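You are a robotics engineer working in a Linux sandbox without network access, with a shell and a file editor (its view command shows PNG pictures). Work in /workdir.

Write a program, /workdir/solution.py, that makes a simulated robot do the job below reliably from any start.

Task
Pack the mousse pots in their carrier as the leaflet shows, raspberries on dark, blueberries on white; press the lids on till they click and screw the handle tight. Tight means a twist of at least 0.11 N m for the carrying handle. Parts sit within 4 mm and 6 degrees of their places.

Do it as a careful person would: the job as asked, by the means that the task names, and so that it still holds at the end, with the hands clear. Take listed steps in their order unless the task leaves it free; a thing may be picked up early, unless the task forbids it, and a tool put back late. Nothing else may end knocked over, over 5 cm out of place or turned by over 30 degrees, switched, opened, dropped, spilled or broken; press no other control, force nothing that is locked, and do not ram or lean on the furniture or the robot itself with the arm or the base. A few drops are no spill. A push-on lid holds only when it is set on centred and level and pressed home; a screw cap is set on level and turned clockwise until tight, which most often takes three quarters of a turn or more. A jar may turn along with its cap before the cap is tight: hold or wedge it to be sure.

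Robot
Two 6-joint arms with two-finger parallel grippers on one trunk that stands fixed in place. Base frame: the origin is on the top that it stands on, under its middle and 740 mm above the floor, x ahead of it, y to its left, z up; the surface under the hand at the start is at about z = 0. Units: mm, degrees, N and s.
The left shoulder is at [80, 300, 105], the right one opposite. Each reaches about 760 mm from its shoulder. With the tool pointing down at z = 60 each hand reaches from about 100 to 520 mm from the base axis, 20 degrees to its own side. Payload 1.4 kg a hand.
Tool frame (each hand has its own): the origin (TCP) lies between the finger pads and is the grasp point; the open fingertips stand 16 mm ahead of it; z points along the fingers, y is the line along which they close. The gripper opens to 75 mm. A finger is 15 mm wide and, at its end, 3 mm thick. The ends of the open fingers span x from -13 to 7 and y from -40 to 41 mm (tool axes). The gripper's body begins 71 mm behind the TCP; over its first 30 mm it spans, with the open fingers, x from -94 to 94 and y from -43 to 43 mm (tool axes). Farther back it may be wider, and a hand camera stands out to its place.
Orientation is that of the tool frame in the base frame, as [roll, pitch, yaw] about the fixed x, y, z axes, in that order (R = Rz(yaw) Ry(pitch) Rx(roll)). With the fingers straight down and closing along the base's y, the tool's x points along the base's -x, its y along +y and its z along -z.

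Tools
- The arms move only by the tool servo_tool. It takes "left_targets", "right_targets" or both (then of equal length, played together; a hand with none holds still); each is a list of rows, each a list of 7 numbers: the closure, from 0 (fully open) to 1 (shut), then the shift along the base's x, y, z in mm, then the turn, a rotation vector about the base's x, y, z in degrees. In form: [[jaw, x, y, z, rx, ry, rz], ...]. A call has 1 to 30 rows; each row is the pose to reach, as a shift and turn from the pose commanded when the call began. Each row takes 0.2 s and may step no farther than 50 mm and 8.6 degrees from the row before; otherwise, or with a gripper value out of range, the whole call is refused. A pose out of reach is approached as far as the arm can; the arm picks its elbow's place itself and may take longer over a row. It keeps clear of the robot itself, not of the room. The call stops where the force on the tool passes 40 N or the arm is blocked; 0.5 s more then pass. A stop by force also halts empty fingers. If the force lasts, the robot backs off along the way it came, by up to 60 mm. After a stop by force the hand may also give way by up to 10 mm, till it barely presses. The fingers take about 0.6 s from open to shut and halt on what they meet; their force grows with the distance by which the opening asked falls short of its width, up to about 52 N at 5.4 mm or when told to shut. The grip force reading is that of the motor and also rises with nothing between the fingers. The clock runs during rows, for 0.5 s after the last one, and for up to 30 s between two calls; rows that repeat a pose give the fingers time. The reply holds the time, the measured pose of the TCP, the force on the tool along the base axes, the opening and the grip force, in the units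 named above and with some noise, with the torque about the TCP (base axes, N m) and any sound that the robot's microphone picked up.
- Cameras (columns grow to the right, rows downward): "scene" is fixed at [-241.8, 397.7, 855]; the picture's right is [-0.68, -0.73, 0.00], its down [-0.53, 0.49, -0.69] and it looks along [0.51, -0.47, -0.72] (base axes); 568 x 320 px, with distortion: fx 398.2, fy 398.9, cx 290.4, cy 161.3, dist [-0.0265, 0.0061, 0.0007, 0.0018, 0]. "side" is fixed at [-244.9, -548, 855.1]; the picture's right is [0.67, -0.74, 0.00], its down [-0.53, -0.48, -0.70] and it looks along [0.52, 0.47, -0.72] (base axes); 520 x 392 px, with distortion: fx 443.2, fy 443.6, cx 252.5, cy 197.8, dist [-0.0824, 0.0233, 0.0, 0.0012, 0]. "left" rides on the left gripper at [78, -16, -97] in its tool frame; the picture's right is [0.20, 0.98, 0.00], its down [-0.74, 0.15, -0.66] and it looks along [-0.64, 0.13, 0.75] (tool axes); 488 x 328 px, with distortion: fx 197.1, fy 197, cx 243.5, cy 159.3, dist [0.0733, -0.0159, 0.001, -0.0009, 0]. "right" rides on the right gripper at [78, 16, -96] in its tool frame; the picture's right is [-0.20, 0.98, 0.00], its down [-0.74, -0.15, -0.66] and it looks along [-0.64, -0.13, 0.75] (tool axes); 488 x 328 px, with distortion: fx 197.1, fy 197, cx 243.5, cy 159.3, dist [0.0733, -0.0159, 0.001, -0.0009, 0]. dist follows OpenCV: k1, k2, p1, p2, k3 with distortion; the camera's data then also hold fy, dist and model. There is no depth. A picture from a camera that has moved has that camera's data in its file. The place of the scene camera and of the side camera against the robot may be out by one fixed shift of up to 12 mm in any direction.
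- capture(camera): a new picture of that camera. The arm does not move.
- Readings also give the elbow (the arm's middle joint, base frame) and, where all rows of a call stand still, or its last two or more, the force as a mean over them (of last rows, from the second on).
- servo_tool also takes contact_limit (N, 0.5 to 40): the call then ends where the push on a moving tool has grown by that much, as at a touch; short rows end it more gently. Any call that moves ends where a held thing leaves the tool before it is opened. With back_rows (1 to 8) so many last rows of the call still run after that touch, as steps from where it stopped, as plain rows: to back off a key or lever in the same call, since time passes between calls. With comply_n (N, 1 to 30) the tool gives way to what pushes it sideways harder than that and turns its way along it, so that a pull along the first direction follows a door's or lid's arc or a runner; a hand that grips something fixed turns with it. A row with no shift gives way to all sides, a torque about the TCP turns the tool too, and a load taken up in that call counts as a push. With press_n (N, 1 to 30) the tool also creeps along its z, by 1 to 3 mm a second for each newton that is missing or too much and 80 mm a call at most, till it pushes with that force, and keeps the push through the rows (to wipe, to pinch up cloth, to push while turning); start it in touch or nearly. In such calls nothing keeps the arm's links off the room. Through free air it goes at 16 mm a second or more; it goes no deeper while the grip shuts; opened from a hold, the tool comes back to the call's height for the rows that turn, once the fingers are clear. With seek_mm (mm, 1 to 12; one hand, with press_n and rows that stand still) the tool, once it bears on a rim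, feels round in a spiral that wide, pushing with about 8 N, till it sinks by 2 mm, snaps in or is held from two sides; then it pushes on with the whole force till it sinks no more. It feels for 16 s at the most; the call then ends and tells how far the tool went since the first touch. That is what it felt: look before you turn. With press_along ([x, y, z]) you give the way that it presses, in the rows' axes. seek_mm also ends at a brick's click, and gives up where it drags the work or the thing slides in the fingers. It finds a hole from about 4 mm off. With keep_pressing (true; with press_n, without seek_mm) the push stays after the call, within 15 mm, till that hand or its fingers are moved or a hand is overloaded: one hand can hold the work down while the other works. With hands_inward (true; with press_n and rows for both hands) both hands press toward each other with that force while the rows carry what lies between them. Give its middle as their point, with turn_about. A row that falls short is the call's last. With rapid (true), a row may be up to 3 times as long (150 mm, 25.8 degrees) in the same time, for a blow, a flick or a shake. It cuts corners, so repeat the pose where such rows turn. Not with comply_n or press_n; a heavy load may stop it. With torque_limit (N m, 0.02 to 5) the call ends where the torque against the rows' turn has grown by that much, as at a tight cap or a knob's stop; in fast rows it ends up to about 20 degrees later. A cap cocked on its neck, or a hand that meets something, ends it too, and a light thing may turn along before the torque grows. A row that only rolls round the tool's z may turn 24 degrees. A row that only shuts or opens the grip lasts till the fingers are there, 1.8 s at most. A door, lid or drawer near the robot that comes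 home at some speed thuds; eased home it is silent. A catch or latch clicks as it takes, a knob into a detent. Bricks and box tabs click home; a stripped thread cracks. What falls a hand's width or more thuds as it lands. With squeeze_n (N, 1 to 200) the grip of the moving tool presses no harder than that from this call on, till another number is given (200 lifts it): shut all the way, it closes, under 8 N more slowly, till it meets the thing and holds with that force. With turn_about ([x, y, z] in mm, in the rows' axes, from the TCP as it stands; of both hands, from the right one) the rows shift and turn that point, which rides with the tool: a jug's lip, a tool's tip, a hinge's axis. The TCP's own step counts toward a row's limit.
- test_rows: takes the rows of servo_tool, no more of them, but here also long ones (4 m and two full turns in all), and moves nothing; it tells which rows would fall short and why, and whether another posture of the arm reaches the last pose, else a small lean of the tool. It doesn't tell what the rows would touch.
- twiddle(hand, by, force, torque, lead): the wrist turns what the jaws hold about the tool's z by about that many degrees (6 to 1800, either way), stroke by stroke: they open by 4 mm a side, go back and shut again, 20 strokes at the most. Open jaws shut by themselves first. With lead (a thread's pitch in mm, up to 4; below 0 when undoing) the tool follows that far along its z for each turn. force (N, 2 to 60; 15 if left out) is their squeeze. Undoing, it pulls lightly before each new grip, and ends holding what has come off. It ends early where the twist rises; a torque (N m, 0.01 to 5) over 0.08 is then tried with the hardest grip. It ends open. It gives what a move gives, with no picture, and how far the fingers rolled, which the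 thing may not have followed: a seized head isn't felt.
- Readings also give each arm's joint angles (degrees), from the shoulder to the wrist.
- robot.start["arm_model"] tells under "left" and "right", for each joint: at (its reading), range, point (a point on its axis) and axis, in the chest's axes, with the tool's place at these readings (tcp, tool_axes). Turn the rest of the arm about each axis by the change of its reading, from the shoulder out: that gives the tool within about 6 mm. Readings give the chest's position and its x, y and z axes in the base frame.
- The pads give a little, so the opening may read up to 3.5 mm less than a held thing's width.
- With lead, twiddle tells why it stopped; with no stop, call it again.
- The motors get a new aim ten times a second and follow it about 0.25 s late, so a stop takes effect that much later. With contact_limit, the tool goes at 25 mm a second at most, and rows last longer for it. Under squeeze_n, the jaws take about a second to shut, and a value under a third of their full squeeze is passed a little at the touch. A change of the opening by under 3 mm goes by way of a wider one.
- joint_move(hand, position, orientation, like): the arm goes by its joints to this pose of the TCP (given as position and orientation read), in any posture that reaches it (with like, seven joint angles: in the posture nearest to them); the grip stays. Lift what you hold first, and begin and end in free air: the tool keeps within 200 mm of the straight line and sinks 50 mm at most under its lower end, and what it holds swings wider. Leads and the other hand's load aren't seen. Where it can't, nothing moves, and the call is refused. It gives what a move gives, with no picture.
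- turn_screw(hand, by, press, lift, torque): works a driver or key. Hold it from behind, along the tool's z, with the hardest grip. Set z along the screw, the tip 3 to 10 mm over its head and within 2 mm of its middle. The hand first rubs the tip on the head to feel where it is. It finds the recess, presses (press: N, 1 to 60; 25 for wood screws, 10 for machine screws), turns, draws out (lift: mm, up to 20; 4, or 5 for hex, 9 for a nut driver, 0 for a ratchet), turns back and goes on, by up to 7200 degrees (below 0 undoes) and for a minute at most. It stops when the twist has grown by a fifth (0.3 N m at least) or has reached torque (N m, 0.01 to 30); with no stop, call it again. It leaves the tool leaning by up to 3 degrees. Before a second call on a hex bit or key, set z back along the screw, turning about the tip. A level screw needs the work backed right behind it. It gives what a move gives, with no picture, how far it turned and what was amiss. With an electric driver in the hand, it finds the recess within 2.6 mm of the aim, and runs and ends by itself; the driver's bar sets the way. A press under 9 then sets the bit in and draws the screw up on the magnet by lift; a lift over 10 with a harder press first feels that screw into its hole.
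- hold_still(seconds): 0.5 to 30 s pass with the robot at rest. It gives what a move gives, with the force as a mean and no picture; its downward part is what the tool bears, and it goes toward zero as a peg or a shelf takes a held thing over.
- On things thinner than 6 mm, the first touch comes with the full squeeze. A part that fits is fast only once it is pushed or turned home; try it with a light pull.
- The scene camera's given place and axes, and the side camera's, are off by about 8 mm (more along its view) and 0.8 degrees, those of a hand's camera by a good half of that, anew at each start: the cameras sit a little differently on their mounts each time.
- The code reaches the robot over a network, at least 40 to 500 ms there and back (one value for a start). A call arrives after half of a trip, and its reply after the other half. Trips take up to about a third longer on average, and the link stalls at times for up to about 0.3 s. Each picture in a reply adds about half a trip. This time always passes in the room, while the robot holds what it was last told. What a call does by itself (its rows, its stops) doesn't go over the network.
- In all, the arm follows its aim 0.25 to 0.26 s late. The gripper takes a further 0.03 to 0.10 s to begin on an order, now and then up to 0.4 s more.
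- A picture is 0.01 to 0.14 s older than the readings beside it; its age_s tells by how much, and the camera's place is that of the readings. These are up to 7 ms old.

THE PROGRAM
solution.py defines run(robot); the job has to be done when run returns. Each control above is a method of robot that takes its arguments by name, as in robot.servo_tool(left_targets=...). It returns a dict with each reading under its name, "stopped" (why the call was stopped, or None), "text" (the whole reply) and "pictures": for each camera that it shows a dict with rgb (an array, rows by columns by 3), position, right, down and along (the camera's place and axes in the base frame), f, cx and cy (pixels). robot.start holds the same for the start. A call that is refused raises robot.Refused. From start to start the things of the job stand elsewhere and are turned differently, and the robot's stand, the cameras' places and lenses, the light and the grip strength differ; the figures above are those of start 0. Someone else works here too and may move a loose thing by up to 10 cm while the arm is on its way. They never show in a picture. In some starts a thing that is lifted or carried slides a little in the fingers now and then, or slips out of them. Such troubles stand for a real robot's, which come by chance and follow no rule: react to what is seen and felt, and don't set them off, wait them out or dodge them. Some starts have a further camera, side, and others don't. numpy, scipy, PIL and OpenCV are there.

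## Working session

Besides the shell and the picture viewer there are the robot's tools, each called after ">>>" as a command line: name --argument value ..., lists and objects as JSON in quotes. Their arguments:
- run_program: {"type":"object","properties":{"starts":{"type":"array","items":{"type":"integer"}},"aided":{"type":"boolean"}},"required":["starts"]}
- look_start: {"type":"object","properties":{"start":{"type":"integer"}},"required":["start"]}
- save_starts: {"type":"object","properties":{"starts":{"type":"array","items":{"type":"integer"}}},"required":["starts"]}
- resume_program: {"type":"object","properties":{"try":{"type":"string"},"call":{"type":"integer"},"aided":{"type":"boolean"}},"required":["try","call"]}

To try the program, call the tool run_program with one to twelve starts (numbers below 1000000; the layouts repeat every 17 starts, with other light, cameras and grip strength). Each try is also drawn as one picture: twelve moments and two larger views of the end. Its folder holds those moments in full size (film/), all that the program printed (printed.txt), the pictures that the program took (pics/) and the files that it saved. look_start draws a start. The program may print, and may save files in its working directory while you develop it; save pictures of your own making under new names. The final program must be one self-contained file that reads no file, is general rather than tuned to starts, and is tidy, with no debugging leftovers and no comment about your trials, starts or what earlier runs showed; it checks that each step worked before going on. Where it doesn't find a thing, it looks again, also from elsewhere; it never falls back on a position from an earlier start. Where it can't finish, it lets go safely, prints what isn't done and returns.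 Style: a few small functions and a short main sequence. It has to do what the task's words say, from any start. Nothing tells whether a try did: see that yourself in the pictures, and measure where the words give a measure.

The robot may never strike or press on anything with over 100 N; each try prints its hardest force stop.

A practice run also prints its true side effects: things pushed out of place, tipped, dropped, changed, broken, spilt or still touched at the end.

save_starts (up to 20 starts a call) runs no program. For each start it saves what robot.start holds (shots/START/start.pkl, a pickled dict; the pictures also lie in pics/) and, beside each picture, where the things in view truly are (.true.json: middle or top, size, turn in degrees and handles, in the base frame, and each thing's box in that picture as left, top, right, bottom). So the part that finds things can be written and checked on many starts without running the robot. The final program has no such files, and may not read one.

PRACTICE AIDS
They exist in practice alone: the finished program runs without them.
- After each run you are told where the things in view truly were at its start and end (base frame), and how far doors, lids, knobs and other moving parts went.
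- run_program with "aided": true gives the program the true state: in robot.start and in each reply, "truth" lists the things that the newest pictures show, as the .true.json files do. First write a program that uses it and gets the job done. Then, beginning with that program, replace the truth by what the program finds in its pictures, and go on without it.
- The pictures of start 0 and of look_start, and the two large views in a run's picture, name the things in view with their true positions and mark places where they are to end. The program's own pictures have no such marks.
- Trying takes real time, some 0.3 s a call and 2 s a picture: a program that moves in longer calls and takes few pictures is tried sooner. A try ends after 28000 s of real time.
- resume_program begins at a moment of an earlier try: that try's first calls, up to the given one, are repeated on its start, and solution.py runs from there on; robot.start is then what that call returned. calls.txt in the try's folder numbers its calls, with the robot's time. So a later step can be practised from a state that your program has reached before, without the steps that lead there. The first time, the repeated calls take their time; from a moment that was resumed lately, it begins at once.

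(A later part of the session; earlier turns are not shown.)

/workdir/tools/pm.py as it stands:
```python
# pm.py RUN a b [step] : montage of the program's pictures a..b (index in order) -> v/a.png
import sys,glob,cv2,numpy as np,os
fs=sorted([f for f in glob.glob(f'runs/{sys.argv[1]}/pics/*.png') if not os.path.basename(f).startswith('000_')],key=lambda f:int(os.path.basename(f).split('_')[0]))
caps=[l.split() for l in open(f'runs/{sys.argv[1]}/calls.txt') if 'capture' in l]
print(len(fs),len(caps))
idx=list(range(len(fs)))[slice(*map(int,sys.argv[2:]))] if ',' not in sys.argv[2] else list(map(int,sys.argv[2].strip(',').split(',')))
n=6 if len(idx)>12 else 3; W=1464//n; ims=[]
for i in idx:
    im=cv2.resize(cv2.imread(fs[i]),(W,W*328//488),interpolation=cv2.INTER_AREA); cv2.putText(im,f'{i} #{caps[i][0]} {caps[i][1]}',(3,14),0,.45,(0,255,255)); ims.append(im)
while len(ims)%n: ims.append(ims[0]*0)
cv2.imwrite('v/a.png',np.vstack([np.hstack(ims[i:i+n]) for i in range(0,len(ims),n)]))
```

```bash
cd /workdir; cmp solution.py good_035.py && echo same; rm -f v/a.png v/b.png; python3 tools/pm.py 036_start510013 -27 -15; cp v/a.png v/b.png; python3 tools/pm.py 036_start510009 34 64
```

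```text
same
157 157
700 700
```

View /workdir/v/b.png

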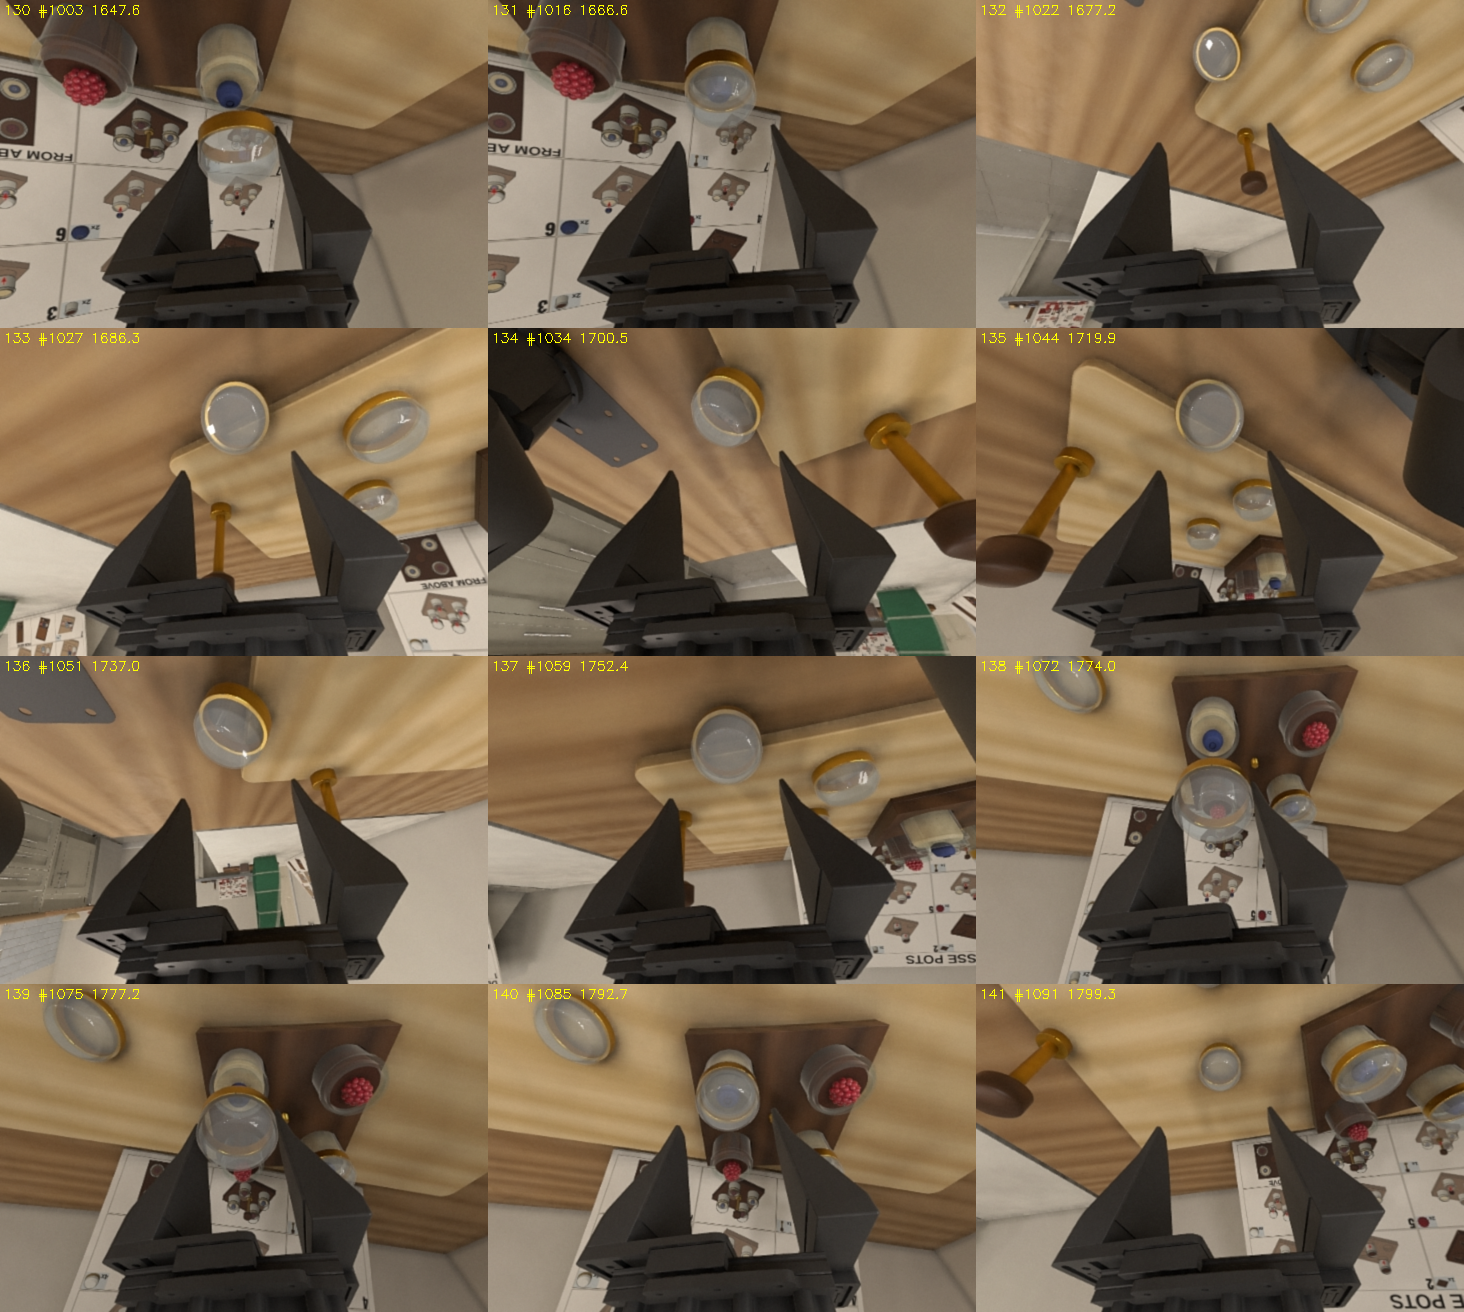

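View /workdir/v/a.png

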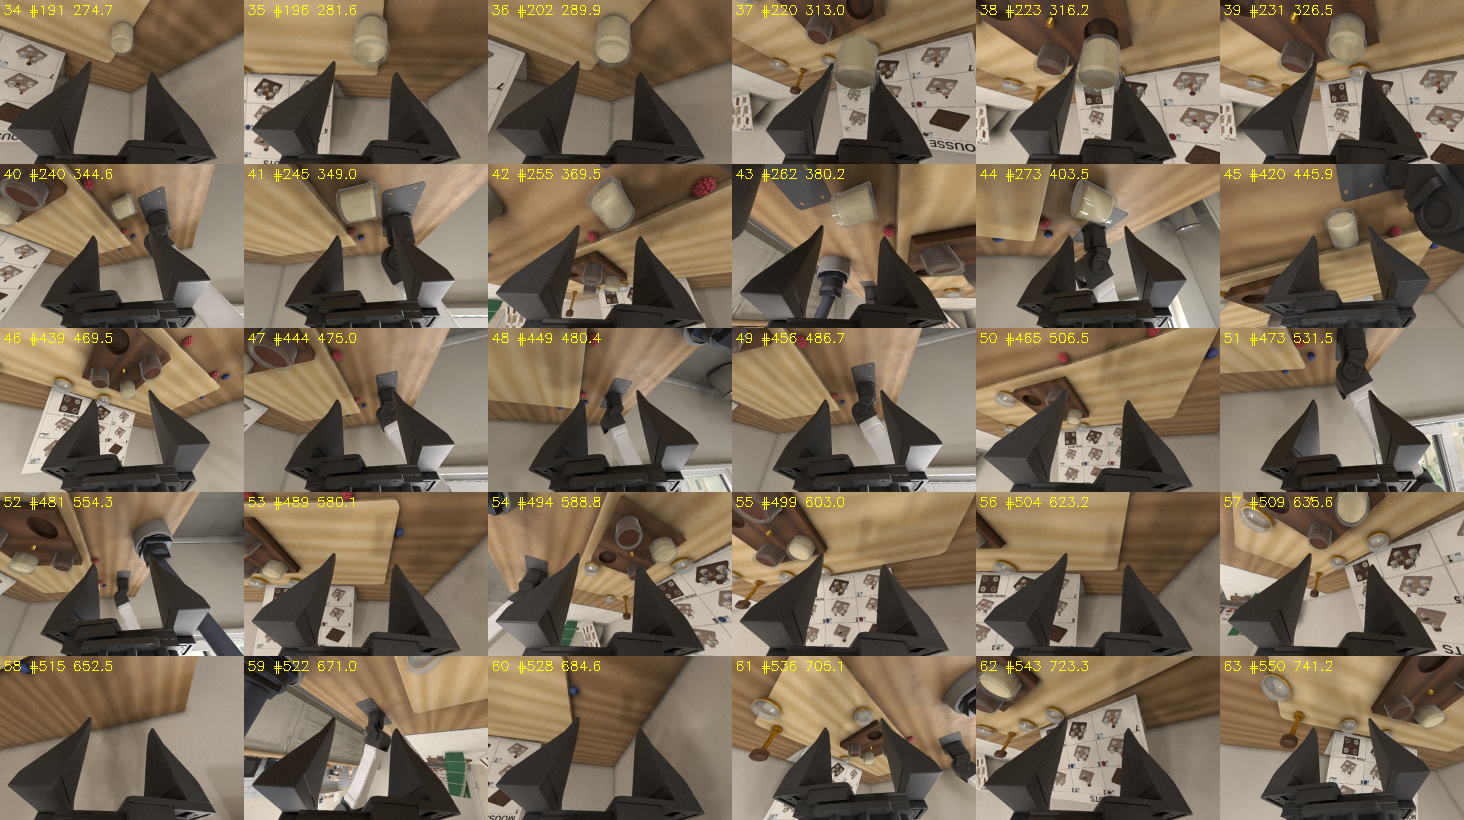

